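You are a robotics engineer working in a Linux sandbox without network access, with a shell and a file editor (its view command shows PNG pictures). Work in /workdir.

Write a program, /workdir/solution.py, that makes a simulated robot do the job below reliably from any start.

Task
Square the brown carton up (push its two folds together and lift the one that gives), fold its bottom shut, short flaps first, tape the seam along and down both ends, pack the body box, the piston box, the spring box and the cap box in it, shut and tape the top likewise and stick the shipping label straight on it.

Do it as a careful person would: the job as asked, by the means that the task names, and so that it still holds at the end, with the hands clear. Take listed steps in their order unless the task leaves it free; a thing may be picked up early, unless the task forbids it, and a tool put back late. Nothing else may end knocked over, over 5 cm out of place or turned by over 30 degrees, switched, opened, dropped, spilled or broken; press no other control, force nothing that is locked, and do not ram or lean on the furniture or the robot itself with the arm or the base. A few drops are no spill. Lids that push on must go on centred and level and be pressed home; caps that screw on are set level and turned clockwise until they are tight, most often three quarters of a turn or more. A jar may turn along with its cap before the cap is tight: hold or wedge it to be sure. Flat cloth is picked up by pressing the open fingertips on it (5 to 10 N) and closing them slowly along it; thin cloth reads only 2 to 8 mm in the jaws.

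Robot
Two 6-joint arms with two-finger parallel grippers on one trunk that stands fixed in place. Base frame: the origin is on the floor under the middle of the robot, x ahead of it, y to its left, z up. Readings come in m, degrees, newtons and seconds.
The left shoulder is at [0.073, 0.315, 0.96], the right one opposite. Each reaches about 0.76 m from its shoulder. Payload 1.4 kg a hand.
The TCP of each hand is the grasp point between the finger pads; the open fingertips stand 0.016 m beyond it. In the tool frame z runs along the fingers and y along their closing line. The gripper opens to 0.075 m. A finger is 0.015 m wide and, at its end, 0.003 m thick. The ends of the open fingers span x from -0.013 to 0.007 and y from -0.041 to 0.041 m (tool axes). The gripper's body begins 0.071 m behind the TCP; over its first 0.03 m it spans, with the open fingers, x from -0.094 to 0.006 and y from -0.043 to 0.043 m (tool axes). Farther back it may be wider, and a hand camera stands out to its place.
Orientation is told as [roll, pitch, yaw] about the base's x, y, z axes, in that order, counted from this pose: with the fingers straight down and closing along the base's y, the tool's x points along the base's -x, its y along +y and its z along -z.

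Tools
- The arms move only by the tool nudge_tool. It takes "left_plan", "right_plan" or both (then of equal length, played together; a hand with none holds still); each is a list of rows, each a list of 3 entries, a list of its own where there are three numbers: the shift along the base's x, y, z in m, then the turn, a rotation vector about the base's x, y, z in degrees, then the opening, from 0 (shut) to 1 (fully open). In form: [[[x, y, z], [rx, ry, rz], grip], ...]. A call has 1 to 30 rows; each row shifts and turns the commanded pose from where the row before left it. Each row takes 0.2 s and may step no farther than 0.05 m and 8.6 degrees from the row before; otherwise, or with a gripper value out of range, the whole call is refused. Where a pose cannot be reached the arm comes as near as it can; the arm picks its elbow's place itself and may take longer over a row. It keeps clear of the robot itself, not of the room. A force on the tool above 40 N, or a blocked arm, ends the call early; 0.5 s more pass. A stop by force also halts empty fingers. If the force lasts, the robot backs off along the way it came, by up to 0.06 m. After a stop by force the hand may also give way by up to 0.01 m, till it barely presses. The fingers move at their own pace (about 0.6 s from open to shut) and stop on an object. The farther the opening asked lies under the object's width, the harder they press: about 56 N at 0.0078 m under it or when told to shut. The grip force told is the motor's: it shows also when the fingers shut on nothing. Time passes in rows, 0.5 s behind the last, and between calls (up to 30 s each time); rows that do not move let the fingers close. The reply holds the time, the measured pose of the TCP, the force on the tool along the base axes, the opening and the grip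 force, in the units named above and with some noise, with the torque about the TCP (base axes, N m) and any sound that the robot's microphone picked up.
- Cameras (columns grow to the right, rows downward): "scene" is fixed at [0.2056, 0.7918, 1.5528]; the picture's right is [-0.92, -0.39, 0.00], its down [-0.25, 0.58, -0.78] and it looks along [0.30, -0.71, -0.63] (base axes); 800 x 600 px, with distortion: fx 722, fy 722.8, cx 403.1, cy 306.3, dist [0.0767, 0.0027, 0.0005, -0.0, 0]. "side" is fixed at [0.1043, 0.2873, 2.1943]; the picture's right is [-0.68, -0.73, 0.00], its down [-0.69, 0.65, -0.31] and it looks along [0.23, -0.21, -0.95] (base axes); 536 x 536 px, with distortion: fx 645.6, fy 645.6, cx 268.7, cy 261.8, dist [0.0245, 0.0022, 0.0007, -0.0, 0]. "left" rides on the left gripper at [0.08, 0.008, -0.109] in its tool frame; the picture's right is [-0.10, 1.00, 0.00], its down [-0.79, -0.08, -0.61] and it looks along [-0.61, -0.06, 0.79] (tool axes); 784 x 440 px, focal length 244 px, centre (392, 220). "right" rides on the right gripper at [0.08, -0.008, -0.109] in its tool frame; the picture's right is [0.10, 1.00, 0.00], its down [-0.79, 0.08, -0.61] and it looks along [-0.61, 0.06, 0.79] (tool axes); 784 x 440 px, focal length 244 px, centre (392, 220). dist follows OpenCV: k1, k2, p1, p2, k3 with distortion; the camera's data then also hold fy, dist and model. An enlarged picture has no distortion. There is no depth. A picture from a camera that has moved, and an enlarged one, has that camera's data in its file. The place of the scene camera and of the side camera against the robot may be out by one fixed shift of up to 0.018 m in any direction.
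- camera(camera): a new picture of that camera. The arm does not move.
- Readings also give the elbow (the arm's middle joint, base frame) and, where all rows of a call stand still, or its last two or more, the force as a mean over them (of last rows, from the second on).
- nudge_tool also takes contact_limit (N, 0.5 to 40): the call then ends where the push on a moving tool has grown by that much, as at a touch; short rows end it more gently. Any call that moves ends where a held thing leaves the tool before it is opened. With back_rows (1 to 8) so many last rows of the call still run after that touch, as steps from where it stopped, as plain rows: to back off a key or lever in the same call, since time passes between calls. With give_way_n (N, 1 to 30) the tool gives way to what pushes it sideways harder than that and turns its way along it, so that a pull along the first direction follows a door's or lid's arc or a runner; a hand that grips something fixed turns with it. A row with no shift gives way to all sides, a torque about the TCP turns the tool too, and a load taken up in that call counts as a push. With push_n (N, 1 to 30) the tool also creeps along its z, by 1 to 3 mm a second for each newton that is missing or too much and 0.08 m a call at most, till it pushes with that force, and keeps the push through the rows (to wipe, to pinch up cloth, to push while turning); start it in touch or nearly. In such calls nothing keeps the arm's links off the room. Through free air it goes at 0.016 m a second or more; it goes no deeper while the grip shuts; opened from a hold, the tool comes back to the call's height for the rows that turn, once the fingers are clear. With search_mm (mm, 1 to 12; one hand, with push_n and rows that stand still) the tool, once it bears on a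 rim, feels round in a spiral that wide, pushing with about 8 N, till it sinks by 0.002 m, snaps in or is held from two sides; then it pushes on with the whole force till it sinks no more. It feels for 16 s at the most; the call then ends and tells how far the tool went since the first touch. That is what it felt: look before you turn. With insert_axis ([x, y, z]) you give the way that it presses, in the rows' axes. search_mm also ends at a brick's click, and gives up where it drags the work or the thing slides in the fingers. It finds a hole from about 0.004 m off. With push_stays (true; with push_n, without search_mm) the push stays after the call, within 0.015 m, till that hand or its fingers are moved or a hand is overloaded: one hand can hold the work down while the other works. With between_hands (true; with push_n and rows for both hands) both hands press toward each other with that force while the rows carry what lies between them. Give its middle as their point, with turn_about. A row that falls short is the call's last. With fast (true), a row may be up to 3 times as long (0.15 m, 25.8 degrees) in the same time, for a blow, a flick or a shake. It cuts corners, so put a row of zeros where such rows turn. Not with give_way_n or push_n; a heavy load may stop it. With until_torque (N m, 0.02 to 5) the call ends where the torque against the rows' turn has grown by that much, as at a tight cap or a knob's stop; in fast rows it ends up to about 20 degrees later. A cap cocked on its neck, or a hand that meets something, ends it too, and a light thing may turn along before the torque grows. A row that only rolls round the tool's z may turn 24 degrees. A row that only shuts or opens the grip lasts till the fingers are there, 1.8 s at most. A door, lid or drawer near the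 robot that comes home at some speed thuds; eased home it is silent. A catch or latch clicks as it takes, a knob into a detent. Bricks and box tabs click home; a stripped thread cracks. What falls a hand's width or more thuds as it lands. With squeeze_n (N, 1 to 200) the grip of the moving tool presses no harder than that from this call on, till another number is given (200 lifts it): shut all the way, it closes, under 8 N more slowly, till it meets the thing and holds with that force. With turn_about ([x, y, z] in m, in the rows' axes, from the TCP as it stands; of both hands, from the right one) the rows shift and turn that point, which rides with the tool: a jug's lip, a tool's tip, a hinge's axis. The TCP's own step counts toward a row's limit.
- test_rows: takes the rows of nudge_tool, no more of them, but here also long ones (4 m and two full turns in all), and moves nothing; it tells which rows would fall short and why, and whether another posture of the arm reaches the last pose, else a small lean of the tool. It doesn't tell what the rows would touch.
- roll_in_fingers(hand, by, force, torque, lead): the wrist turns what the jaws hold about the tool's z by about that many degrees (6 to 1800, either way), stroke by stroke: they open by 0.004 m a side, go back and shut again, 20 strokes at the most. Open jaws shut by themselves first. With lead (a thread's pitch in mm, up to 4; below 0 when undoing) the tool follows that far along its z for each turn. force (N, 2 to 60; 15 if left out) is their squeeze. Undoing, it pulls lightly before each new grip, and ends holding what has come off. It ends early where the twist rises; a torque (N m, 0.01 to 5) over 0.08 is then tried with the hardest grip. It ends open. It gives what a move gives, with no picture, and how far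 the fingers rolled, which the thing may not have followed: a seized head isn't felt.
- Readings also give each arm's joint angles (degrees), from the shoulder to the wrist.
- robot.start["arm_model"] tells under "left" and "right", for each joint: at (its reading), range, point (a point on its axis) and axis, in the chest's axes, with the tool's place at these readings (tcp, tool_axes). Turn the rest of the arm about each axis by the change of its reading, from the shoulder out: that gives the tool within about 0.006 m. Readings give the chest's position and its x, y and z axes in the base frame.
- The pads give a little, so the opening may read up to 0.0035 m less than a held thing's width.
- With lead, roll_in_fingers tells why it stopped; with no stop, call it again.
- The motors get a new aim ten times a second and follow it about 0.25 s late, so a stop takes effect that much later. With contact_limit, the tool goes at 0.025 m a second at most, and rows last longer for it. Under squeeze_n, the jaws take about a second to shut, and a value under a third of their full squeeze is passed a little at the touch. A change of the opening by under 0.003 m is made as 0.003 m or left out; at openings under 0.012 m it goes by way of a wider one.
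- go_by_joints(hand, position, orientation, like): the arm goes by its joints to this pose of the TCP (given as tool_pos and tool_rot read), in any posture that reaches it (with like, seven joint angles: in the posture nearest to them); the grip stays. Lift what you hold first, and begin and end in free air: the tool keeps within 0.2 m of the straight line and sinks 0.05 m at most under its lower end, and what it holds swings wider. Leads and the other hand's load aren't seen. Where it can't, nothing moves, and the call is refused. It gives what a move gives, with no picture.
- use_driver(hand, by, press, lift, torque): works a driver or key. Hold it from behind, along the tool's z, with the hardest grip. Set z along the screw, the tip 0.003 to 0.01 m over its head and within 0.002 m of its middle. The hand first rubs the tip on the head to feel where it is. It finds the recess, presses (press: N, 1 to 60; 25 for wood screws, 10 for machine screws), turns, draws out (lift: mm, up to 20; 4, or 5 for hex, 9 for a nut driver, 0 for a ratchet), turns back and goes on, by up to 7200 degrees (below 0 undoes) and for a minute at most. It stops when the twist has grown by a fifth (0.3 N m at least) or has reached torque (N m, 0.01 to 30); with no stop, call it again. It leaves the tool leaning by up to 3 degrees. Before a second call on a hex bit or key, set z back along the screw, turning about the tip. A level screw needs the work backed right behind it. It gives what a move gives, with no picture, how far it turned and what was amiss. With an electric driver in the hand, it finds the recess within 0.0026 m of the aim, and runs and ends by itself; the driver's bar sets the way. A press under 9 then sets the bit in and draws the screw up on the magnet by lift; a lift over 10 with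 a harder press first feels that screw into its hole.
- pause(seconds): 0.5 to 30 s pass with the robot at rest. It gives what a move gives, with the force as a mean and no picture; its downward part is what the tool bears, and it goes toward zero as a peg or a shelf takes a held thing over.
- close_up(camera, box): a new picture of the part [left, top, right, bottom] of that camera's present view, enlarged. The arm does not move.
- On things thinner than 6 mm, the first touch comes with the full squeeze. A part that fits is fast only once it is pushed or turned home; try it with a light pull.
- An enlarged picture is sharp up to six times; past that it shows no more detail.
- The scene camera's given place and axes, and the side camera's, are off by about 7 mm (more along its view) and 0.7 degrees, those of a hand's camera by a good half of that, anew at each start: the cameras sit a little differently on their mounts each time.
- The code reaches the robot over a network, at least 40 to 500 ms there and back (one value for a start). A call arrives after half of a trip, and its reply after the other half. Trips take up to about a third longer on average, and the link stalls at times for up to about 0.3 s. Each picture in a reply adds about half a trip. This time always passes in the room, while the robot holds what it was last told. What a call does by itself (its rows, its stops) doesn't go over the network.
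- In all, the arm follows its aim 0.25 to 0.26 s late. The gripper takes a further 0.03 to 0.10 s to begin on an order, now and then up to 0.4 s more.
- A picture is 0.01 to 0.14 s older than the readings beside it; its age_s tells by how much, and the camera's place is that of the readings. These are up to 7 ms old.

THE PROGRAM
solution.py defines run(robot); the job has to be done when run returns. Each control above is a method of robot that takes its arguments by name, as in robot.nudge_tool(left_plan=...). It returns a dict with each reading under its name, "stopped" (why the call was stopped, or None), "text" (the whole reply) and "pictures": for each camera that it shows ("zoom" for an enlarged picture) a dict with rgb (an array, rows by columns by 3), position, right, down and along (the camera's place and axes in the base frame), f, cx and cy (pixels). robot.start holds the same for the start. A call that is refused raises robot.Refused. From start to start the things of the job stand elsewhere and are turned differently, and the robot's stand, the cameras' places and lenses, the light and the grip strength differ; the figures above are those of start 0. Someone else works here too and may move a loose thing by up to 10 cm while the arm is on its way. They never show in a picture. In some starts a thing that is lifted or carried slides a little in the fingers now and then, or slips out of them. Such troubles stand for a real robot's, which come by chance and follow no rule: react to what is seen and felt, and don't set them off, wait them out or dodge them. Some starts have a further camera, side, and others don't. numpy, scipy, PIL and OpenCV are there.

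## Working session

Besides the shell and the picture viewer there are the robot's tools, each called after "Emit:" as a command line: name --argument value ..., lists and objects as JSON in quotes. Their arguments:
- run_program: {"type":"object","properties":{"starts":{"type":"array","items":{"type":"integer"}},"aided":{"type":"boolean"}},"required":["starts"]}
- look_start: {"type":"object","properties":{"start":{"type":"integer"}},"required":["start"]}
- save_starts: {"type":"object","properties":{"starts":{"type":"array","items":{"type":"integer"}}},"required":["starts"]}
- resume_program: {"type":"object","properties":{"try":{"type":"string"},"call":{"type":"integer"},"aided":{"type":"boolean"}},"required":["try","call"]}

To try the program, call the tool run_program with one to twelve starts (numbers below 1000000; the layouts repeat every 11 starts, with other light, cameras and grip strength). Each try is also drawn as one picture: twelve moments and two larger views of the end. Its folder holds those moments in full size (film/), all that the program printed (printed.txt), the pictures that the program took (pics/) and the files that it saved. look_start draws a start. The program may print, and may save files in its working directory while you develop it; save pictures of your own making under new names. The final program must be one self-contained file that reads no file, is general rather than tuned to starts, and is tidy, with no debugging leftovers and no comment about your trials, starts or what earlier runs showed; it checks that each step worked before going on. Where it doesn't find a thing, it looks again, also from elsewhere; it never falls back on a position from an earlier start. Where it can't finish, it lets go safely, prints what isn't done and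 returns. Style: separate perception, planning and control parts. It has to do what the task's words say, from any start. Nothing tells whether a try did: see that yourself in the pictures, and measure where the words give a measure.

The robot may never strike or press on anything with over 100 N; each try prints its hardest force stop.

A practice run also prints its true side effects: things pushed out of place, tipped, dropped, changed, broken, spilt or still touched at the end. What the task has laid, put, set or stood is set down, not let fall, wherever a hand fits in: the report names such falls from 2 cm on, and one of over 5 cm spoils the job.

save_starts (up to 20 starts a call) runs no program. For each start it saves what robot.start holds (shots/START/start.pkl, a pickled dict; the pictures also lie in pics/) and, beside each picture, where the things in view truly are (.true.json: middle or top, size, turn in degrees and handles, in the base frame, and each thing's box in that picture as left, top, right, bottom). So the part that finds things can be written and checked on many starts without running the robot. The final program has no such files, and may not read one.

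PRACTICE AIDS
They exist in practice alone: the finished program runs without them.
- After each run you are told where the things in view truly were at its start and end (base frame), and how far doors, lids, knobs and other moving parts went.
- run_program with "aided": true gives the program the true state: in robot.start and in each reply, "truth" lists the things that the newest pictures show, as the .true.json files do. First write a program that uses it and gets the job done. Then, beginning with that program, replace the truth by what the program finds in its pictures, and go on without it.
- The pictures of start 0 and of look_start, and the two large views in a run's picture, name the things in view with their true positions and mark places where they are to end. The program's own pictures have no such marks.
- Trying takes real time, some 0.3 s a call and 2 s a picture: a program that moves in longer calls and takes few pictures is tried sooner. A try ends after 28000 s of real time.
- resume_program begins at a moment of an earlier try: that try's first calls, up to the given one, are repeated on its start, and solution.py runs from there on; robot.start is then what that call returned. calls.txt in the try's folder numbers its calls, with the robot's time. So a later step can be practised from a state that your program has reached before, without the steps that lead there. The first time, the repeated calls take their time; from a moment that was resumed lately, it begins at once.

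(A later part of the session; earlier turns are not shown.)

```bash
cd /workdir && ls && grep -n "TURNS\|class Tipping\|class Pinching" src/plan.py && grep -n "def tip_over" -A75 src/steps.py
```

```text
__pycache__
exp
old
pics
runs
shots
solution.py
src
start0
tmp
tools
392:class Pinching:
396:    TURNS = 2 * [(35, 60), (-25, 25), (-50, 20), (-20, 60)]
426:class Tipping(Pinching):
433:    BOUNDS = Pinching.TURNS + [(-0.06, 0.1), (-0.06, 0.1), (-35, 10)]
471:        values, mark = best(lambda *values: cls(world, *values, *move).mark(clutter, room, 45), cls.TURNS, 24, 2, 0.3)
408:    def tip_over(self):
409-        """Lay the carton from its open end on to a short wall."""
410-        arms, plan = self.arms, self.pinch_carton(Tipping)
411-        arms.load = {hand: (arms.point[hand], CARTON_WEIGHT / 2) for hand in SIDE}
412-        for first, last, lift in ((0, 8, 0.0), (8, 30, 0.0), (30, plan.CREST, 0.002), (plan.CREST, 70, 0.002), (70, 90, 0.003)):
413-            self.pinch(plan, [(tilt, lift) for tilt in np.linspace(first, last, 8)[1:]], step=0.01)
414-        arms.load = {hand: None for hand in SIDE}
415-        self.pinch(plan, [(90, -0.005)], step=0.004)
416-        self.leave_carton(plan)
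417-        if self.world.standing():
418-            raise Failed('the carton did not tip over')
419-
420-    def shift_carton(self, goal):
421-        for _ in range(3):
422-            carton = self.world.carton
423-            if np.linalg.norm(carton * BODY_MIDDLE - goal * BODY_MIDDLE) < 0.015 and abs(wrap(heading(carton.R[:, 0]) - heading(goal.R[:, 0]), 180)) < 7:
424-                return
425-            plan = self.pinch_carton(Shifting, goal)
426-            self.pinch(plan, [(stage,) for stage in np.linspace(0, 90, 7)], step=0.01, turn=3)
427-            self.leave_carton(plan)
428-
429-    # Folding
430-
431-    def reach_flaps(self, kind, last, **radii):
432-        """Plan the folding of two flaps and bring the hands to them."""
433-        arms, world = self.arms, self.world
434-
435-        def go():
436-            plan, _ = kind.plan(world, last)
437-            self.approach({hand: opening / FULL_OPENING for hand, opening in plan.OPENINGS.items()},
438-                          **{hand: (plan.hand(hand, plan.first[hand], 0.008, radii.get(hand)), 0.02 * plan.rim.R @ plan.way(hand)) for hand in SIDE})
439-            return plan
440-
441-        plan = self.close_in('carton', go, 0.01)
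442-        plan.rim = rim_of(world.carton)[0]
443-        arms.move(**{hand: plan.hand(hand, plan.first[hand], 0.008, radii.get(hand)) for hand in SIDE}, step=0.012)
444-        arms.settle('left', 'right', within=0.003)
445-        return plan
446-
447-    def bend(self, plan, hands, steady=None, fold=None):
448-        """Fold the flaps of these hands, always aiming a little beyond where they have got to.
449-        `steady` holds the pose and the force of the other hand if that stays; it takes up the push."""
450-        arms, first = self.arms, min(plan.first[hand] for hand in hands)
451-        fold = fold or first - 8
452-        shift, strength, axis, higher = np.zeros(3), 0.9, plan.rim.R @ plan.AXIS, dict.fromkeys(hands, 0.0)
453-        for _ in range(40):
454-            goal = min(fold + 12, plan.last)
455-            keys = {hand: (plan.hand(hand, goal, 0, plan.radius(goal) + higher[hand]).shifted(shift),
456-                           strength * np.clip((goal - first) / 20, 0, 1) * plan.push(hand, (fold + goal) / 2)) for hand in hands}
457-            if steady:
458-                push = axis @ keys[hands[0]][1]
459-                keys[OTHER[hands[0]]] = steady[0], steady[1] - push * axis - 0.6 * max(0.0, abs(push) - 4) * Z
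460-            arms.move(**keys, hold=15 if strength > 2 else 0)
461-            if steady:
462-                shift = axis * (axis @ (arms.touch(OTHER[hands[0]]) - steady[0] * FINGERTIP))
463-            reached = {hand: plan.reached(hand, arms.touch(hand) - shift) for hand in hands}
464-            higher = {hand: np.clip(0.8 * higher[hand] + 0.6 * reached[hand][1], -0.008, 0.012) for hand in hands}
465-            fold = np.mean([reached[hand][0] for hand in hands])
466-            strength = np.clip(strength + 0.018 * (goal - fold), 0.5, 2.7)
467-            if strength > 2.6: spy(arms)  #DEV
468-            log('        goal', goal, 'fold', fold, 'shift', round(1000 * (shift @ axis)), 'strength', strength, 'low', [round(1000 * r[1]) for r in reached.values()])  #DEV
469-            if (fold > goal + 18 or max(abs(low) for _, low in reached.values()) > 0.02) and not DRY:
470-                raise Failed('the fingers slip off the flap')
471-            if fold > plan.last - 5:
472-                return
473-        raise Failed('a flap does not fold')
474-
475-    def fold_short_flaps(self):
476-        arms, world = self.arms, self.world
477-        last = 143 if rim_of(world.carton)[1] < 0 else 138
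478-        if world.opening < 80:
479-            raise Failed('the carton is not square')
480-        plan = self.reach_flaps(ShortFolding, last)
481-        self.maybe = self.with_flaps(X, (30, 30), (75, 75))
482-        self.bend(plan, list(SIDE))
483-        for k in range(HOLDS):
```

```bash
cd /workdir && grep -n "def over_bend" -A60 src/steps.py
```

```text
299:    def over_bend(self, plan, start, pinned):
300-        """Bend the walls well past square, as they spring back, till they stay square."""
301-        arms, world = self.arms, self.world
302-        for _ in range(3):
303-            self.lift_fold(plan, [start + 4, start + 8, *np.linspace(start + 8, 138, 9)[1:]], pinned)
304-            arms.wait(12)
305-            arms.move(right=[plan.fold(opening) for opening in np.linspace(138, 90, 5)[1:]] + [plan.fold(85, (0.025, 0, 0.01))], step=0.02)
306-            world.opening, self.maybe = 88, [(world.carton, opening, {}) for opening in (65, 40, 15)]
307-            self.eyes.follow('carton', *self.maybe)
308-            if world.opening > 85 or world.carton.gap(plan.carton)[0] > 0.02:
309-                break
310-            start = world.opening - 10
311-        arms.push(left=-1 * Z)
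312-        arms.move(arms.pose('left').shifted(0.03 * Z).backed(0.04), plan.fold(85, (0.04, 0, 0.05)))
313-        self.find('carton', *self.maybe)
314-        if world.opening < 82:
315-            raise Failed('the carton does not stay square')
316-
317-    def square_up(self):
318-        if self.world.opening < 8:
319-            self.place_blank()
320-            self.mark('blank')  #DEV
321-        self.open_blank()
322-
323-    # Turning the carton over
324-
325-    def bring(self, x, y, seam, end):
326-        """Stand the carton here with this end up, if need be by way of other places."""
327-        world, goal = self.world, standing_pose(x, y, seam, end)
328-        kind = FlapCarrying if world.goods else FlapSliding
329-        anywhere = range(0, 360, 45), [(-0.03, 0.12), (-0.08, 0.08), (-30, 30)]
330-        legs = []
331-
332-        def go():
333-            plan, mark = kind.plan(world, goal, end)
334-            if mark < 0.1 and 'anywhere' not in legs:
335-                (plan, mark), leg = kind.plan(world, goal, end, *anywhere), 'anywhere'
336-                if mark < 0.05 and not world.standing() and 'slide' not in legs:
337-                    bearing, *slack = HANDY[end]
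338-                    turn = rot(Z, bearing - heading(-end * world.carton.R[:, 1]))
339-                    handy = Pose(world.carton * BODY_MIDDLE, turn @ world.carton.R) * Pose(-BODY_MIDDLE)
340-                    slide, slide_mark = FlapSliding.plan(world, handy, end, (0,), slack)
341-                    if slide_mark > mark:
342-                        plan, leg = slide, 'slide'
343-            else:
344-                leg = 'direct'
345-            hand = plan.hand_name
346-            self.arms.travel(world.room(), **{OTHER[hand]: REST[OTHER[hand]], hand: plan.hand(0, 0, 0.05)}, grips={hand: FLAP_GRIP})
347-            return plan, leg
348-
349-        while len(legs) < 5:
350-            plan, leg = self.close_in('carton', go, 0.007)
351-            self.carry_by_flap(plan)
352-            legs.append(leg)
353-            distance, angle = (world.carton * Pose(BODY_MIDDLE)).gap(plan.goal * Pose(BODY_MIDDLE))
354-            if leg == 'direct' and distance < 0.025 and angle < 10:
355-                return
356-        raise Failed('the carton does not get to its place')
357-
358-    def carry_by_flap(self, plan):
359-        arms, world, hand = self.arms, self.world, plan.hand_name
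```

```bash
cd /workdir && sed -n 388,490p src/plan.py && sed -n 358,408p src/steps.py && cat exp/t1.py
```

```text
    BOUNDS = [(-0.05, 0.05), (-0.05, 0.05), (0.0, 1e-4), (-10, 10)]
    CLEAR = 0.001


class Pinching:
    """Each hand presses one finger pad on a long wall, and they move the standing carton between them, from stage 0 to stage 90."""

    REACH, SHAPES = WIDTH / 2 + CARD / 2, {hand: OPEN_HAND for hand in SIDE}
    TURNS = 2 * [(35, 60), (-25, 25), (-50, 20), (-20, 60)]

    def __init__(self, world, *values):
        self.turns, self.move = np.reshape(values[:8], (2, 4)), np.array(values[8:])
        along = world.carton.R[:, 0] * np.sign(world.carton.R[0, 0])
        self.start = Pose(world.carton * BODY_MIDDLE, rot(Z, heading(along))) * Pose(self.PIVOT)
        self.carton = self.start.inv() * world.carton
        self.box = body_box(world).moved(self.carton * Pose(BODY_MIDDLE))
        self.corners = np.column_stack([self.box.corners(), np.zeros(8)])

    def hands(self, stage, lift=0.0, off=0.0):
        """Both hands, so far off the walls, and the way from the right one to the left."""
        body, poses = self.body(stage, lift), []
        across = body.R[:, 1]
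        for side, (slant, twist, first, more) in zip(SIDE.values(), self.turns):
            axes = axes_zy(Z, across) @ rot(Y, first + stage / 90 * more) @ rot(X, -side * slant) @ TOOL_DOWN @ rot(Z, twist)
            poses.append(touching(body * (side * (self.REACH + off) * Y), axes, pad_of(axes, -side * across)))
        return *poses, across

    def mark(self, clutter, room, *stages):
        marks = [1.0]
        for stage, off in [(0, 0.012), (90, 0.012)] + [(stage, 0) for stage in (0, *stages, 90)]:
            body, (left, right, across) = self.body(stage), self.hands(stage, 0, off)
            card = self.box.moved(body)
            idle = np.array([(*(pose * pad_of(pose.R, side * across)), 0.007) for pose, side in ((left, 1), (right, -1))])
            marks += [ease(room.plus([card]), left, right, self.SHAPES, clutter), (Room([card]).gap(idle) - 0.004) / 0.01,
                      (clutter.gap(placed(body, self.corners)) - 0.012) / 0.015 if stage else 1.0]
        return blend(marks) - 0.01 * np.abs(self.turns[:, 1]).sum()


class Tipping(Pinching):
    """The hands take the carton near the upper corner of its near end and lift that.
    It swivels between the pads, rolls over the far edge of its flaps and comes to lie on its far end."""

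    PIVOT = vec(-0.08, 0, 0.024)
    STRUT = vec(LENGTH / 2 + CARD, 0, -DEPTH / 2 - FLAP) - PIVOT
    CREST = math.degrees(math.atan2(STRUT[0], -STRUT[2]))
    BOUNDS = Pinching.TURNS + [(-0.06, 0.1), (-0.06, 0.1), (-35, 10)]
    HANDY = 0.57, 0.0, -42

    def body(self, tilt, lift=0.0):
        """The axes at the pivot, y toward the left hand, when the carton is tilted so far."""
        x, y, yaw = min(1.0, tilt / self.CREST) * self.move
        strut, turn = rot(Y, tilt) @ self.STRUT, rot(Z, yaw) @ self.start.R
        place = vec(*self.start.p[:2] + (x, y), TABLE_Z - strut[2] + lift) + max(0.0, -strut[0]) * turn[:, 0]
        return Pose(place, turn @ rot(Y, tilt))

    @classmethod
    def plan(cls, world):
        clutter, room = Room(world.clutter()), Room([TABLE] + world.clutter())

        def score(*values):
            plan = cls(world, *values)
            swings = [(clutter.gap(placed(plan.body(cls.CREST) * Pose(R=rot(Y, swing)), plan.corners)) - 0.012) / 0.015 for swing in (25, 50)]
            last = plan.body(90)
            awkward = np.abs(np.subtract((*last.p[:2], heading(last.R[:, 1]) - 90), cls.HANDY)) @ (6, 1, 0.02)
            return blend([plan.mark(clutter, room, 28, cls.CREST)] + swings) - awkward

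        values, mark = best(score, cls.BOUNDS, 30, 2, 0.4)
        log('   plan tip', values.round(2), mark)  #DEV
        return cls(world, *values)


class Shifting(Pinching):
    """The hands take the shut carton by the middle and slide it over the table."""

    PIVOT = vec(0, 0, 0.022)

    def body(self, stage, lift=0.0):
        return slid(self.start, *(stage / 90 * self.move)).shifted(lift * Z)

    @classmethod
    def plan(cls, world, goal):
        clutter, room = Room(world.clutter()), Room([TABLE] + world.clutter())
        move = *(goal * BODY_MIDDLE - world.carton * BODY_MIDDLE)[:2], wrap(heading(goal.R[:, 0]) - heading(world.carton.R[:, 0]), 180)
        values, mark = best(lambda *values: cls(world, *values, *move).mark(clutter, room, 45), cls.TURNS, 24, 2, 0.3)
        log('   plan shift', values.round(), np.round(move, 2), mark)  #DEV
        return cls(world, *values, *move)


def work_place(world, end):
    """Where the carton is to stand, with this end up, for its short flaps and for packing: x, y and the seam's heading."""
    y = min(max(0.06 if end > 0 else 0.02, world.gun.p[1] + 0.19), world.tray.p[1] - 0.25)
    return max(0.44, world.edge + (0.075 if end > 0 else 0.088)), y, 67 + 145 * y if end > 0 else 90, end


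GOODS_WIDE, GOODS_NARROW = 0.068, 0.055
GOODS_SPHERES = np.array([(x, y, 0, GOODS_HALF[2]) for x in (-0.007, 0.007) for y in (-0.027, 0, 0.027)])


def goods_grasp(facing, along, lean):
    """The tool in a box's axes, across it: so far toward its camera's side and leaning so that the camera rises."""
    return Pose(R=rot(Z, 90 * facing)) * Pose((along, 0, GOODS_HALF[2] - 0.001), axes_zx(rot(Y, -lean) @ -Z, X))


    def carry_by_flap(self, plan):
        arms, world, hand = self.arms, self.world, plan.hand_name
        arms.move(**{hand: plan.hand(0, 0)}, step=0.015)
        arms.settle(hand, within=0.002)
        arms.move(**{hand: plan.hand(0, 0.0006 * np.linalg.norm(plan.early))}, grips={hand: 0}, hold=3)
        log('   flap grip', arms.width(hand))  #DEV
        if not 0.001 < arms.width(hand) < 0.009 and not DRY:
            raise Failed('the flap is not in the hand')
        arms.load[hand], self.maybe = (plan.grasp.inv().p, CARTON_WEIGHT), [(pose, world.opening, world.flaps) for pose in (world.carton, plan.goal)]
        arms.move(**{hand: [plan.hand(share) for share in np.linspace(0, 1, 13)]}, step=0.02)
        arms.settle(hand, within=0.003)
        arms.load[hand] = None
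        arms.move(**{hand: plan.hand(1, -0.001)}, step=0.008)
        arms.set_grip(**{hand: FLAP_GRIP})
        arms.move(**{hand: plan.hand(1, 0, 0.05)}, step=0.02)
        world.carton = plan.goal
        self.withdraw(**{hand: -0.025 * plan.hand(1, 0).R[:, 2]})
        self.find('carton', *self.maybe[:1])

    def pinch(self, plan, stages, squeeze=8.0, **pace):
        """Go through stages (stage, lift, distance from the walls) with the carton between the hands."""
        hands = [plan.hands(*stage) for stage in stages]
        self.arms.move([(left, -squeeze * across) for left, _, across in hands], [(right, squeeze * across) for _, right, across in hands], **pace)

    def pinch_carton(self, kind, *args):
        arms, world = self.arms, self.world

        def go():
            plan = kind.plan(world, *args)
            left, right, across = plan.hands(0)
            self.approach({'left': 1, 'right': 1}, left=(left, 0.015 * Z + 0.025 * across), right=(right, 0.015 * Z - 0.025 * across))
            return plan

        plan = self.close_in('carton', go)
        left, right, across = plan.hands(0)
        arms.point = {'left': pad_of(left.R, -across), 'right': pad_of(right.R, across)}
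        self.maybe = [(pose, world.opening, world.flaps) for pose in (world.carton, plan.body(90) * plan.carton)]
        self.pinch(plan, [(0, 0, 0.008)], 0, step=0.015)
        arms.settle('left', 'right', within=0.002)
        self.pinch(plan, [(0,)], 1.5, step=0.004)
        self.pinch(plan, [(0,)])
        return plan

    def leave_carton(self, plan):
        self.pinch(plan, [(90, -0.002, 0), (90, 0, 0.012)], 0, step=0.008)
        self.arms.point = {hand: FINGERTIP for hand in SIDE}
        self.world.carton, across = plan.body(90) * plan.carton, plan.hands(90)[2]
        self.withdraw(left=0.015 * Z + 0.02 * across, right=0.015 * Z - 0.02 * across)
        self.find('carton', *self.maybe[:1])

    def tip_over(self):
def trial(P, values, squeeze=8.0):
    arms, world = P.arms, P.world
    plan = Tipping(world, *values, 0, 0, 0)
    left, right, across = plan.hands(0)
    P.approach({'left': 1, 'right': 1}, left=(left, 0.015 * Z + 0.025 * across), right=(right, 0.015 * Z - 0.025 * across))
    arms.point = {'left': pad_of(left.R, -across), 'right': pad_of(right.R, across)}
    P.pinch(plan, [(0, 0, 0.008)], 0, step=0.015)
    arms.settle('left', 'right', within=0.002)
    P.pinch(plan, [(0,)], 1.5, step=0.004)
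    P.pinch(plan, [(0,)], squeeze)
    arms.load = {hand: (arms.point[hand], CARTON_WEIGHT / 2) for hand in SIDE}
    P.pinch(plan, [(t,) for t in np.linspace(0, 8, 8)[1:]], squeeze, step=0.01)
    FRESH.clear(); arms.picture('side'); C = true_carton(FRESH)[0]
    log('TRIAL', values, squeeze, 'tilt', math.degrees(math.asin(abs(C.R[2, 0]))), 'roll', math.degrees(math.asin(abs(C.R[2, 2]))), 'gap', np.linalg.norm(arms.tip('left') - arms.tip('right')))
    P.pinch(plan, [(t,) for t in np.linspace(8, 0, 4)[1:]], squeeze, step=0.01)
    arms.load = {hand: None for hand in SIDE}
    P.pinch(plan, [(0, 0, 0), (0, 0, 0.02)], 0, step=0.008)
    arms.point = {hand: FINGERTIP for hand in SIDE}
    P.eyes.follow('carton', views=P.eyes.take('side', 'scene'))
def run(robot):
    P, arms, world, cp = begin(robot, ('076_start72', 'bottom'))
    arms.astray = set(SIDE)
    for h in SIDE: arms.order[h] = arms._told(h); arms.goal[h] = (arms.pose(h), NO_FORCE)
    P.rest(); P.find('carton'); P.find('gun')
    try:
        for v, s in [((60, 0, -23, -12, 59, 2, -32, 42), 8), ((52, -20, -47, -12, 59, 2, -32, 42), 8), ((60, 0, -23, -12, 52, 2, -32, 42), 8),
                     ((52, 0, -23, -12, 52, 2, -32, 42), 8), ((54, -12, -45, -3, 60, 0, 16, -8), 8), ((60, 0, -23, -12, 59, 2, -32, 42), 11), ((60, 0, -23, -12, 59, 2, -32, 42), 8)]:
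            trial(P, v, s)
    except Failed as e:
        log('!! FAILED', e)
```

```bash
cd /workdir && cat src/control.py && cat tools/dr.sh && wc src/*.py
```

```text
# ---------------------------------------------------------------------------
# Control
# ---------------------------------------------------------------------------

JOINT_DRAG = np.array([0.22, 0.9, 0.45, 0.45, 0.58, 0.42])
NO_FORCE = np.zeros(3)
MAX_GIVE, HIDDEN_GIVE = 0.098, 0.0007
# An arm counts as blocked if it rests too far from its order: it may lag by so much, and by so much more for each newton that it pushes with.
FREE_LAG, LAG_PER_NEWTON, LOADED_LAG = 0.034, 0.005, 0.045


class Failed(Exception):
    """A step of the job did not work."""


class Arms:
    """Moves the two soft arms, aiming off so that they stand where wanted and push as wanted."""

    def __init__(self, robot):
        self.robot = robot
        self.reading = robot.start
        self.offset = {hand: np.zeros(9) for hand in SIDE}
        self.order = {hand: self._told(hand) for hand in SIDE}
        self.goal = {hand: (self.pose(hand), NO_FORCE) for hand in SIDE}
        self.drag = {hand: np.zeros(6) for hand in SIDE}
        self.trim = {hand: np.zeros(6) for hand in SIDE}
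        self.grip = {hand: min(1.0, self.width(hand) / FULL_OPENING) for hand in SIDE}
        self.point = {hand: FINGERTIP for hand in SIDE}
        self.load = {hand: None for hand in SIDE}
        self.held = {hand: None for hand in SIDE}
        self.astray = set()
        self.sounds = ''

    def _told(self, hand):
        return Pose(self.reading[hand + '_tool_pos'], from_rpy(self.reading[hand + '_tool_rot']))

    def joints(self, hand):
        return true_joints(hand, self._told(hand), self.offset[hand])

    def pose(self, hand):
        return forward(hand, self.joints(hand))

    def tip(self, hand):
        return self.pose(hand) * self.point[hand]

    def touch(self, hand):
        """Where the tip of a pushing hand is: the links give a little, which the readings do not show."""
        return self.tip(hand) - HIDDEN_GIVE * self.goal[hand][1]

    def width(self, hand):
        return self.reading[hand + '_width']

    def force(self, hand):
        return np.array(self.reading[hand + '_force'], float)

    def heard(self, sound):
        """Whether there was this sound since the last time of asking."""
        sounds, self.sounds = self.sounds, ''
        return sound in sounds

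    def idle(self):
        """The hands that neither hold nor push anything."""
        return [hand for hand in SIDE if not self.goal[hand][1].any() and self.held[hand] is None and self.load[hand] is None]

    def shape(self, hand):
        return hand_spheres(self.width(hand), self.held[hand])

    def spheres(self, hand):
        return arm_spheres(hand, self.joints(hand), self.shape(hand))

    def _bearing(self, hand, q):
        """The joints' torques that carry the hand's load."""
        middle, weight = self.load[hand] or (FINGERTIP, 0.0)
        return jacobian(hand, q, middle)[2] * weight

    def _rebase(self, hand):
        """A stop makes the arm's pose its order; a load has pulled it part of the way down since."""
        q = self.joints(hand)
        sunk = 0.6 * np.degrees(self._bearing(hand, q) / JOINT_STIFFNESS) if self.width(hand) > 0.01 else 0.0
        self.order[hand] = told_pose(hand, q + sunk, self.offset[hand])
        self.goal[hand] = self.pose(hand), NO_FORCE
        self.astray.add(hand)

    def _regain(self, hand):
        """Make sure of the order of an arm in free air that has been stopped."""
        order = self.order[hand]
        try:
            self.reading = self.robot.go_by_joints(hand=hand, position=order.p.tolist(), orientation=to_rpy(order.R).tolist(),
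                                                   like=list(self.reading[hand + '_joint angles']))
            self.astray.discard(hand)
        except self.robot.Refused:
            pass
        log('   ! regain', _N[0], hand, hand not in self.astray, self.pose(hand).gap(self.goal[hand][0]))  #DEV

    def _aimed(self, hand, q, step, force):
        """The order under which the arm, arriving by this step, stands at q and pushes with this force."""
        self.drag[hand] = np.clip(self.drag[hand] + step / 0.15, -1, 1)
        slope, tcp_slope = (jacobian(hand, q, point)[:3] for point in (self.point[hand], np.zeros(3)))
        torque, free = slope.T @ force, self.load[hand] is None
        torque /= max(1.0, np.linalg.norm((slope if free else tcp_slope) @ (torque / JOINT_STIFFNESS)) / MAX_GIVE)
        if free:
            lag = np.linalg.norm(tcp_slope @ (torque / JOINT_STIFFNESS))
            torque /= max(1.0, (lag - LAG_PER_NEWTON * np.linalg.norm(force)) / FREE_LAG)
        torque = torque + self._bearing(hand, q)
        GIVE.append((hand, np.degrees(torque / JOINT_STIFFNESS), step, np.linalg.norm(jacobian(hand, q, np.zeros(3))[:3] @ (torque / JOINT_STIFFNESS))))  #DEV
        return told_pose(hand, q + np.degrees(torque / JOINT_STIFFNESS) + JOINT_DRAG * self.drag[hand] + self.trim[hand], self.offset[hand])

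    def _eased(self, hand, q):
        """An order that leaves a loaded arm standing at q without lagging too far: friction holds it there."""
        order, here = self.order[hand], told_pose(hand, q, self.offset[hand])
        least = told_pose(hand, q + 0.88 * np.degrees(self._bearing(hand, q) / JOINT_STIFFNESS), self.offset[hand])
        lag, sag = order.gap(here)[0], least.gap(here)[0]
        if self.load[hand] is None or lag < max(LOADED_LAG, sag) + 0.002:
            return order
        return order.toward(least, min(1.0, (lag - LOADED_LAG) / (lag - sag)))

    def _row_count(self, aims, stride):
        gaps = [self.order[hand].gap(aim) for hand, aim in aims.items()]
        return max(1, *(math.ceil(max(distance, angle / 172) / stride) for distance, angle in gaps))

    def _extend(self, plans, aims, count):
        """Add so many rows that take the hands' orders to these aims."""
        for hand, aim in aims.items():
            order, self.order[hand] = self.order[hand], aim
            plans[hand] += [[((aim.p - order.p) / count).tolist(), (rotvec(aim.R @ order.R.T) / count).tolist(), float(self.grip[hand])]] * count

    def _send(self, plans, ends, hold, options):
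        """Run rows that end at these joint angles. Gives the reason if they did not run to the end."""
        eased = {hand: self._eased(hand, q) for hand, q in ends.items()}
        easing = any(eased[hand] is not self.order[hand] for hand in ends)
        if hold or easing:
            self._extend(plans, {hand: self.order[hand] for hand in ends}, max(hold, 2 * easing))
        if easing:
            self._extend(plans, eased, self._row_count(eased, 0.049))
        self.reading = self.robot.nudge_tool(**{hand + '_plan': rows for hand, rows in plans.items()}, **options)
        LAG[:] = [easing, {hand: self.order[hand].gap(self._told(hand))[0] for hand in ends if self.load[hand]}]  #DEV
        text = self.reading['text']
        self.sounds += ''.join(line for line in text.splitlines() if line.startswith('heard'))
        for hand in SIDE:
            if self.reading['stopped'] or hand + ' hand out of reach' in text:
                self._rebase(hand)
        return self.reading['stopped'] or ('out of reach' if 'out of reach' in text else None)

    def _play(self, ways, grips, hold, stride=0.049, **options):
        """Run lists of (joint angles, force), one for each moving hand. Gives the reason if they did not run to the end."""
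        orders = {hand: [] for hand in ways}
        for hand, way in ways.items():
            last = inverse(hand, self.goal[hand][0])[0]
            for q, force in way:
                orders[hand].append(self._aimed(hand, q, q - last, force))
                last = q
            self.goal[hand] = (forward(hand, last), way[-1][1])
            self.grip[hand] = grips.get(hand, self.grip[hand])
        plans, rows, stop = {hand: [] for hand in ways}, 0, None
        room = 30 - max(hold, 2) - 2
        for k in range(len(next(iter(orders.values())))):
            aims = {hand: orders[hand][k] for hand in ways}
            if rows and rows + self._row_count(aims, stride) > room:
                stop = self._send(plans, {hand: way[k - 1][0] for hand, way in ways.items()}, 0, options)
                plans, rows = {hand: [] for hand in ways}, 0
                if stop:
                    break
            count = max(min(self._row_count(aims, stride), room), self._row_count(aims, 0.049))
            self._extend(plans, aims, count)
            rows += count
        else:
            stop = self._send(plans, {hand: way[-1][0] for hand, way in ways.items()}, hold, options)
        trace(self, ways)  #DEV
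        return stop

    def move(self, left=None, right=None, grips=None, step=0.03, turn=6.0, hold=1, **options):
        """Go in straight lines through poses, or (pose, force) pairs; two hands keep in step."""
        grips = grips or {}
        keys = {hand: [key if isinstance(key, tuple) else (key, NO_FORCE) for key in (way if isinstance(way, list) else [way])]
                for hand, way in (('left', left), ('right', right)) if way is not None}
        count = max([len(way) for way in keys.values()] + [1])
        for hand in grips:
            keys.setdefault(hand, [self.goal[hand]])
        keys = {hand: [self.goal[hand]] + way + way[-1:] * (count - len(way)) for hand, way in keys.items()}
        ways = {hand: [] for hand in keys}
        for k in range(count):
            legs = {hand: way[k:k + 2] for hand, way in keys.items()}
            n = max(1, *(math.ceil(max(*(np.array(a.gap(b)) / (step, turn)), np.linalg.norm(g - f) / 2.5) - 1e-6)
                         for (a, f), (b, g) in legs.values()))
            for hand, ((a, f), (b, g)) in legs.items():
                ways[hand] += [(inverse(hand, a.toward(b, s))[0], f + s * (g - f)) for s in np.arange(1, n + 1) / n]
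        self._follow(ways, grips, hold, **options)

    def _follow(self, ways, grips, hold, **options):
        """Run these ways. After a harmless stop, go on once more, slowly, from where the arms have got to."""
        pushing = {hand: (inverse(hand, pose)[0], force) for hand, (pose, force) in self.goal.items() if force.any()}
        stop = self._play(ways, grips, hold, **options)
        if stop and 'force' not in stop and not ('held thing' in stop and any(self.load.values())):
            reached = np.argmin(sum(np.abs([q - self.joints(hand) for q, _ in way]).max(axis=1) for hand, way in ways.items()))
            rest = {hand: way[reached:] for hand, way in ways.items()}
            kept = {hand: [key] * len(next(iter(rest.values()))) for hand, key in pushing.items()}
            stop = self._play({**kept, **rest}, grips, hold, **{**options, 'stride': 0.012})
        if stop and stop != 'out of reach':
            raise Failed('an arm was stopped')

    def steer(self, keys, extra, spare):
        """Go to each hand's (pose, expected force), pushing with `extra` besides, and correct that by the miss, up to `spare`."""
        self.move(**{hand: (pose, force + extra.get(hand, NO_FORCE)) for hand, (pose, force) in keys.items()}, hold=0)
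        for hand, (pose, _) in keys.items():
            slope = jacobian(hand, self.joints(hand), self.point[hand])[:3]
            give = slope / JOINT_STIFFNESS @ slope.T + 0.001 * np.eye(3)
            force = extra.get(hand, NO_FORCE) + 0.7 * np.linalg.solve(give, pose * self.point[hand] - self.tip(hand))
            extra[hand] = force * spare / max(spare, np.linalg.norm(force))

    def push(self, hold=1, **forces):
        """Push with these forces from where the hands stand."""
        self.move(**{hand: (self.pose(hand), force) for hand, force in forces.items()}, hold=hold)

    def feel_down(self, *hands, reach=0.024, drift=NO_FORCE):
        """Lower hands in small steps till each meets something. Gives the heights at which they stand then."""
        free, going = {hand: self.force(hand)[2] for hand in hands}, list(hands)
        for _ in range(round(reach / 0.002)):
            self.move(**{hand: self.goal[hand][0].shifted(0.002 * (drift - Z)) for hand in going}, step=0.001, hold=0)
            going = [hand for hand in going if self.force(hand)[2] < max(free[hand], 0) + 4 and self.pose(hand).p[2] < self.goal[hand][0].p[2] + 0.007]
            if DRY: going = [hand for hand in going if self.tip(hand)[2] > TABLE_Z + 0.001]  #DEV
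            if not going:
                return [self.tip(hand)[2] for hand in hands]
        raise Failed('a hand met nothing')

    def settle(self, *hands, within=0.0015):
        """Correct the aim of hands in free air till they stand where they were sent."""
        for _ in range(3):
            errors = {hand: inverse(hand, self.goal[hand][0])[0] - self.joints(hand) for hand in hands
                      if np.linalg.norm(self.goal[hand][0] * self.point[hand] - self.tip(hand)) > within}
            if not errors:
                return
            for hand, error in errors.items():
                onward = error * self.drag[hand] > 0.05
                self.trim[hand] = np.clip(self.trim[hand] + np.where(onward, error, 0), -1.5, 1.5)
                self.drag[hand] = np.where(np.abs(error) > 0.1, np.sign(error), self.drag[hand])
            self.move(**{hand: self.goal[hand] for hand in errors}, hold=0, stride=0.012)

    def set_grip(self, hold=3, **grips):
        self.move(grips=grips, hold=hold)

    def wait(self, seconds):
        self.reading = self.robot.pause(seconds=seconds)

    def travel(self, room, left=None, right=None, grips=None):
        """Go through free air to these poses, round the room's blocks and each other."""
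        grips = grips or {}
        goals = {hand: pose for hand, pose in (('left', left), ('right', right)) if pose is not None}
        for hand in goals:
            self.trim[hand] = np.zeros(6)
            if hand in self.astray:
                self._regain(hand)
        shapes = {hand: hand_spheres(max(self.width(hand), FULL_OPENING * grips.get(hand, 0)), self.held[hand]) for hand in SIDE}
        options = []
        for turns in itertools.permutations(goals):
            spheres, ways, gap = {hand: self.spheres(hand) for hand in SIDE}, {}, 1.0
            for hand in turns:
                ways[hand], least = route(hand, self.pose(hand), goals[hand], room, shapes[hand], spheres[OTHER[hand]])
                spheres[hand], gap = arm_spheres(hand, ways[hand][-1], shapes[hand]), min(gap, least)
            options.append((gap, ways))
            if gap > 0.012:
                break
        gap, ways = max(options, key=lambda option: option[0])
        if gap < 0.012: log('   !! route gap', round(gap, 3), list(ways))  #DEV
        ends = [arm_spheres(hand, ways[hand][-1], shapes[hand]) if hand in ways else self.spheres(hand) for hand in SIDE]
        if min(gap, clearance(*ends)) < -0.01:
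            raise Failed('there is no free way for the arms')
        count = max(len(way) for way in ways.values())
        together = {hand: way + way[-1:] * (count - len(way)) for hand, way in ways.items()}
        legs = [{hand: way} for hand, way in ways.items()]
        if len(ways) == 2 and all(clearance(arm_spheres('left', a, shapes['left']), arm_spheres('right', b, shapes['right'])) > 0.05
                                  for a, b in zip(together['left'], together['right'])):
            legs = [together]
        shutting = {hand: grip for hand, grip in grips.items() if grip < self.grip[hand]}
        opening = {hand: grip for hand, grip in grips.items() if hand not in shutting}
        for leg in legs:
            if self._play({hand: [(q, NO_FORCE) for q in way] for hand, way in leg.items()}, opening, 1):
                raise Failed('an arm was stopped on its way')
        for hand, pose in goals.items():
            if self.pose(hand).gap(pose)[0] > 0.025:
                self._regain(hand)
        if shutting:
            self.move(grips=shutting, hold=2)

    def picture(self, camera, box=None):
        reply = self.robot.camera(camera=camera) if box is None else self.robot.close_up(camera=camera, box=[int(v) for v in box])
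        seen(self, reply)  #DEV
        return reply['pictures'][camera if box is None else 'zoom']
#!/bin/bash
# dr.sh prefix n n n : dry runs of solution.py on two cores into tmp/<prefix><n>dry
cd /workdir; p=$1; shift; [ "$p" = "-" ] && p=""; cp solution.py tmp/sol.py
printf "%s\n" "$@" | xargs -P 2 -I{} sh -c "python3 tools/dry.py {} $p{} /workdir/tmp/sol.py > tmp/dry_{}.out 2>&1"
for n in "$@"; do echo -n "$n: "; grep -E "^   plan (${W:-flap carry|square|crease|label|tip|tape place})|FAILED|RETRY" tmp/$p${n}dry/log.txt | sed -E "s/\[[^]]*\]//; s/ *plan //; s/flap carry/c/; s/[(),']//g; s/  */ /g; s/right/R/; s/left/L/" | tr '\n' ';'; echo " margin $(grep '!! margin' tmp/$p${n}dry/log.txt | awk '{print $5}' | sort -n | head -1) arms $(grep '!! arms' tmp/$p${n}dry/log.txt | awk '{print $4}' | sort -n | head -1)"; done
   289   1891  16198 src/control.py
   136   1409   9692 src/dev.py
   221   1025   7830 src/geom.py
     6     71    397 src/head.py
    10   1027   7622 src/keys.py
    14     43    425 src/main.py
   120    806   5962 src/model.py
   887   6308  47927 src/plan.py
   209   1461  12362 src/sight.py
   188   1155   8754 src/space.py
   926   4767  47166 src/steps.py
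   259   1723  13981 src/vision.py
    70    568   4371 src/world_dev.py
  3335  22254 182687 total
```

```bash
cd /workdir && sed -n 1,298p src/steps.py
```

```text
# ---------------------------------------------------------------------------
# Control: the steps of the job
# ---------------------------------------------------------------------------

GUN_WEIGHT, CARTON_WEIGHT, GOODS_WEIGHT = 4.0, 1.0, 1.0
GOODS_SQUEEZE, FULL_SQUEEZE = 32, 200
SPRING_BACK, HOLDS = 56.0, 3
BOTTOM, TOP = -1, 1
# For each end that is to come up: how the carton best lies before, as its heading, and the leeway in x, y and that heading.
HANDY = {BOTTOM: (30, (-0.03, 0.01), (-0.06, -0.02), (-12, 15)), TOP: (-42, (0, 0.08), (-0.05, 0.06), (-8, 10))}


class Packer:
    def __init__(self, robot):
        self.arms, self.world = Arms(robot), World()
        self.eyes = Eyes(self.arms, self.world)
        self.stand = self.taping_grasp = self.gun_in_hand = self.seam_hold = self.patch = None
        self.taken = None  # the thing in a hand: its name, where it lay and how it is held
        self.maybe = []  # further states (pose, opening, flaps) that a mishap may have left the carton in

    # Mishaps

    def attempt(self, step, *args, tries=3):
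        """Do a step; after a mishap, let go and do it again."""
        for count in range(1, tries + 1):
            try:
                if count > 1:
                    self.let_go()
                self.maybe = []
                return step(*args)
            except Failed as trouble:
                if count == tries:
                    raise
                print('Trying again:', trouble)
                log('!! RETRY', _N[0], step.__name__, trouble)  #DEV

    def let_go(self):
        """Take the hands off the work, put back what they hold, and see how the carton stands."""
        arms, world = self.arms, self.world
        arms.point, stopped_at = dict.fromkeys(SIDE, FINGERTIP), {hand: arms.pose(hand) for hand in SIDE}
        arms.load.update({hand: None for hand in SIDE if arms.held[hand] is None or arms.width(hand) < 0.01})
        arms.move(**stopped_at)
        for hand in SIDE:
            if arms.held[hand] is not None:
                arms.set_grip(hold=6, **{hand: 0})
            if arms.held[hand] is None or arms.width(hand) < 0.01:
                arms.held[hand] = arms.load[hand] = None
                arms.move(grips={hand: min(1.0, (arms.width(hand) + 0.02) / FULL_OPENING)}, hold=3, squeeze_n=FULL_SQUEEZE)
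        self.withdraw(**{hand: 0.02 * Z - 0.04 * arms.pose(hand).R[:, 2] if hand in arms.idle() else 0.05 * Z for hand in SIDE})
        self.eyes.follow('carton', *self.maybe)
        arms.travel(world.room(), **{hand: REST[hand] for hand in arms.idle()})
        if self.taken:
            self.put_back(stopped_at, *self.taken)
        self.find('carton', *self.maybe)

    def put_back(self, stopped_at, name, place, grasp):
        """Return a thing to where it lay, or see where it is if it has left the hand."""
        arms, hand = self.arms, 'right' if name == 'gun' else 'left'
        if arms.held[hand] is None:
            self.taken = None
            below = stopped_at[hand] * grasp.inv()
            self.world.note(name, Pose((*below.p[:2], place.p[2]), rot(Z, heading(below.R[:, 0]))))
            self.find(name, (place, self.world.opening, self.world.flaps))
        elif name == 'gun':
            self.put_gun(place)
        else:
            self.return_goods(name, place, grasp)
        arms.travel(self.world.room(), **REST)

    # Looking and getting about

    def survey(self):
        """Find all things, and tune the cameras and the arms to each other on them; anew if one is moved meanwhile."""
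        arms, eyes, world, views = self.arms, self.eyes, self.world, []
        for lookout in LOOKOUTS:
            arms.travel(UNKNOWN_ROOM, **lookout)
            views += eyes.take(*eyes.cameras.fixed, *SIDE)
            missing = eyes.discover(views)
            if not missing:
                break
        else:
            raise Failed('the %s is not to be seen' % missing[0])
        arms.travel(world.room(), **REST)
        for _ in range(3):
            for hand in SIDE:
                for pose in plan_survey(world, hand, arms.joints(hand), 12):
                    arms.travel(world.room(), **{hand: pose})
                    views += eyes.take(hand)
                arms.travel(world.room(), **{hand: REST[hand]})
            agreed = eyes.calibrate(views)
            views = eyes.take(*eyes.cameras.fixed, *SIDE)
            if not eyes.review(['carton', 'gun', 'label', *GOODS], views) and agreed:
                gauge(self)  #DEV
                return
            log('!! RETRY', _N[0], 'survey', agreed)  #DEV
        raise Failed('the pictures do not agree')

    def find(self, name, *states):
        """See where a thing is; where it does not show, look again from elsewhere."""
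        arms, world = self.arms, self.world
        if self.eyes.follow(name, *states):
            return
        idle, target = arms.idle(), world.things()[name].p
        arms.travel(world.room(), **{hand: REST[hand] for hand in idle})
        if self.eyes.follow(name, *states):
            return
        for hand in idle:
            arms.travel(world.room(), **{hand: plan_look(world.room(), hand, target, target + (-0.14, 0.2 * SIDE[hand], 0.27), arms.shape(hand))})
            found = self.eyes.follow(name, *states)
            arms.travel(world.room(), **{hand: REST[hand]})
            if found:
                return
        raise Failed('the %s is not to be seen' % name)

    def close_in(self, name, go, within=0.005):
        """Plan and go near a thing by `go`, and anew if it is then seen elsewhere. Gives what `go` gives."""
        for _ in range(4):
            before, plan = self.world.things()[name], go()
            goals = dict(self.arms.goal)
            self.find(name)
            distance, angle = before.gap(self.world.things()[name])
            if distance + 0.001 * angle < within and all(goals[hand] is self.arms.goal[hand] for hand in SIDE):
                return plan
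            log('   ! moved', name, distance, angle)  #DEV
        raise Failed('the %s does not stay in place' % name)

    def approach(self, grips, **goals):
        """Travel to free poses near the given ones; each goal is a pose and the way to stand off from it."""
        room = self.world.room()
        self.arms.travel(room, **{hand: standing_off(room, hand, *goal, hand_spheres(grips[hand] * FULL_OPENING)) for hand, goal in goals.items()},
                         grips=grips)

    def withdraw(self, **shifts):
        """Take the hands off the work, each about this way."""
        arms, room = self.arms, self.world.room()
        arms.move(**{hand: standing_off(room, hand, arms.goal[hand][0], shift, arms.shape(hand)) for hand, shift in shifts.items()}, step=0.02)

    # The tape gun

    def take_gun(self, grasp):
        arms, world = self.arms, self.world
        self.close_in('gun', lambda: arms.travel(world.room(), right=(world.gun * grasp).shifted(0.075 * Z), grips={'right': GUN_GRIP}), 0.012)
        hand = world.gun * grasp
        arms.move(right=[hand.shifted(0.05 * Z), hand], step=0.02)
        arms.settle('right', within=0.003)
        arms.set_grip(right=0)
        if not 0.014 < arms.width('right') < 0.03:
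            raise Failed('the tape gun is not in the hand')
        self.gun_in_hand = arms.pose('right').inv() * world.gun
        arms.held['right'] = placed(self.gun_in_hand, GUN_SPHERES)
        arms.load['right'] = self.gun_in_hand.p, GUN_WEIGHT
        self.taken, world.gun = ('gun', world.gun, grasp), None
        arms.move(right=[arms.pose('right').shifted(0.02 * Z), hand.shifted(0.085 * Z)], step=0.015)

    def put_gun(self, pose):
        arms, world = self.arms, self.world
        hand = pose * self.gun_in_hand.inv()
        arms.travel(world.room(), right=hand.shifted(0.085 * Z))
        arms.move(right=hand.shifted(0.012 * Z), step=0.02)
        arms.settle('right', within=0.004)
        arms.load['right'] = self.gun_in_hand.p, 0.0
        arms.move(right=hand, step=0.005)
        arms.load['right'] = arms.held['right'] = self.taken = None
        world.gun = pose
        arms.set_grip(right=GUN_GRIP)
        arms.move(right=hand.shifted(0.075 * Z))
        self.find('gun')

    def move_gun(self, grasp, place):
        self.take_gun(grasp)
        self.put_gun(place)

    def turn_gun_round(self):
        """Leave the gun at its stand, where the hand can take it the way round that taping needs."""
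        world = self.world

        def go():
            world.gun_home = world.gun
            self.stand, self.taping_grasp = plan_gun_stand(world)
            place, grasp = plan_gun_turn(world, self.taping_grasp)
            self.arms.travel(world.room(), REST['left'], (world.gun * grasp).shifted(0.075 * Z), {'left': 0, 'right': GUN_GRIP})
            return grasp, place

        self.attempt(self.move_gun, *self.close_in('gun', go, 0.015))
        self.attempt(self.move_gun, self.taping_grasp, self.stand)

    def put_gun_back(self):
        world = self.world
        self.find('carton')
        place, grasp = plan_gun_turn(world, self.taping_grasp)
        self.attempt(self.move_gun, self.taping_grasp, place)
        self.attempt(self.move_gun, grasp, world.gun_home)

    # Squaring the carton up

    def drag_blank(self, goal):
        arms, world = self.arms, self.world

        def go():
            plan = Dragging.plan(world, goal)
            arms.travel(world.room(), **{hand: plan.hand(hand, 0, 0.05) for hand in SIDE}, grips={'left': 0, 'right': 0})
            return plan

        plan = self.close_in('carton', go, 0.01)
        arms.move(**{hand: [plan.hand(hand, 0, 0.005), (plan.hand(hand, 0), -5 * Z)] for hand in SIDE}, step=0.015)
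        shares = np.linspace(0, 1, 9)
        ways = {hand: [plan.hand(hand, share) for share in shares] for hand in SIDE}
        arms.move(**{hand: [(b, -5 * Z + 2.2 * (b.p - a.p) / (a.gap(b)[0] + 1e-4)) for a, b in zip(way, way[1:])]
                     for hand, way in ways.items()}, step=0.012)
        here = {hand: arms.pose(hand) for hand in SIDE}
        arms.move(**{hand: [(pose, -3 * Z), pose.shifted(0.05 * Z)] for hand, pose in here.items()})
        world.carton = goal
        self.find('carton')

    def place_blank(self):
        world = self.world
        self.find('carton')
        goal = plan_blank(world)
        for _ in range(4):
            distance, angle = (world.carton * Pose(BLANK_MIDDLE)).gap(goal * Pose(BLANK_MIDDLE))
            log('   blank off', distance, angle)  #DEV
            if distance < 0.009 and angle < 4:
                return
            self.drag_blank(goal)

    def lift_fold(self, plan, openings, pinned):
        """Lead the right-hand fold along its arc, pushed toward the other fold at first. The pinning hand leans out of the way."""
        def force(opening):
            radial = rot(Y, -opening) @ X
            return plan.carton.R @ (min(3.0, 0.5 + opening / 14) * cross(radial, Y) - np.interp(opening, (0, 25, 50, 100), (5, 4, 2, 0)) * radial)

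        def pin(opening):
            lean = np.interp(opening, (20, 32), (0, plan.lean - plan.first_lean))
            axes, along = rot(plan.carton.R[:, 0], lean) @ pinned.R, plan.carton.R[:, 0]
            return touching(pinned * FINGERTIP, axes), plan.pin_force(plan.first_lean + lean) - 0.5 * (force(opening) @ along) * along

        self.arms.point['right'] = OUTER_TIP
        self.arms.move([pin(opening) for opening in openings], [(plan.fold(opening), force(opening)) for opening in openings], step=0.01)
        self.arms.point['right'] = FINGERTIP

    def pin_blank(self, plan, table):
        """Slide the left fingertips over the lower flap's edge till they meet the upper flap, and press the lower one down."""
        arms, height = self.arms, 0.0068
        for _ in range(3):
            inward = plan.carton.R @ Y
            arms.move([arms.pose('left').shifted(0.016 * Z), plan.pin(-0.012, table + 0.02), plan.pin(-0.012, table + height)], step=0.006)
            arms.settle('left')
            arms.move(plan.pin(0.007, table + height), step=0.004)
            ledge = arms.feel_down('left', drift=0.8 * inward)[0] - TABLE_Z - table
            log('   ledge', ledge)  #DEV
            if 0.0018 < ledge < 0.0062 or DRY:
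                arms.move(left=(arms.pose('left'), plan.pin_force(plan.first_lean)))
                return arms.goal['left'][0]
            height += 0.0015 if ledge < 0.004 else -0.0015
            arms.move(left=arms.pose('left').shifted(0.004 * Z - 0.01 * inward))
            self.eyes.follow('carton')
            plan.carton = self.world.carton
        raise Failed('the finger does not find the lower flap')

    def open_blank(self):
        arms, world = self.arms, self.world
        beside = vec(0.014, 0, 0)

        def go():
            plan = Squaring.plan(world)
            arms.travel(world.room(), plan.pin(-0.025, 0.06), plan.fold(2, beside + 0.07 * Z), grips={'left': 0, 'right': 1})
            return plan

        plan = self.close_in('carton', go, 0.008)
        plan.carton = world.carton
        arms.move(plan.pin(-0.025, 0.011), plan.fold(2, beside + 0.012 * Z), step=0.015)
        arms.settle('left', 'right', within=0.003)
        arms.point['right'] = OUTER_TIP
        table, plan.floor = np.subtract(arms.feel_down('left', 'right'), TABLE_Z)
        arms.point['right'] = FINGERTIP
        log('   table', table, plan.floor)  #DEV
        arms.move(right=(plan.fold(2, beside), -Z))
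        pinned = self.pin_blank(plan, table)
        self.eyes.follow('carton')
        plan.carton = world.carton
        start = max(2.0, world.opening - 8)
        if start > 2:
            arms.move(right=[plan.fold(opening, beside) for opening in np.linspace(2, start, 4)], step=0.02)
        if start < 20:
            arms.move(right=(plan.fold(start), plan.carton.R @ vec(-5, 0, -1.5)), step=0.005)
            if arms.pose('right').gap(plan.fold(start))[0] > 0.02 and not DRY:
                raise Failed('the blank slides away')
            self.lift_fold(plan, np.linspace(start, 24, 5)[1:], pinned)
            self.eyes.follow('carton', (world.carton, 21, {}))
            if world.opening < 8 or self.eyes.support < 0.7:
                self.lift_fold(plan, [16, 8, 2], pinned)
                world.opening = 2.0
                raise Failed('the carton did not open')
            start = 24
        self.over_bend(plan, start, pinned)
```

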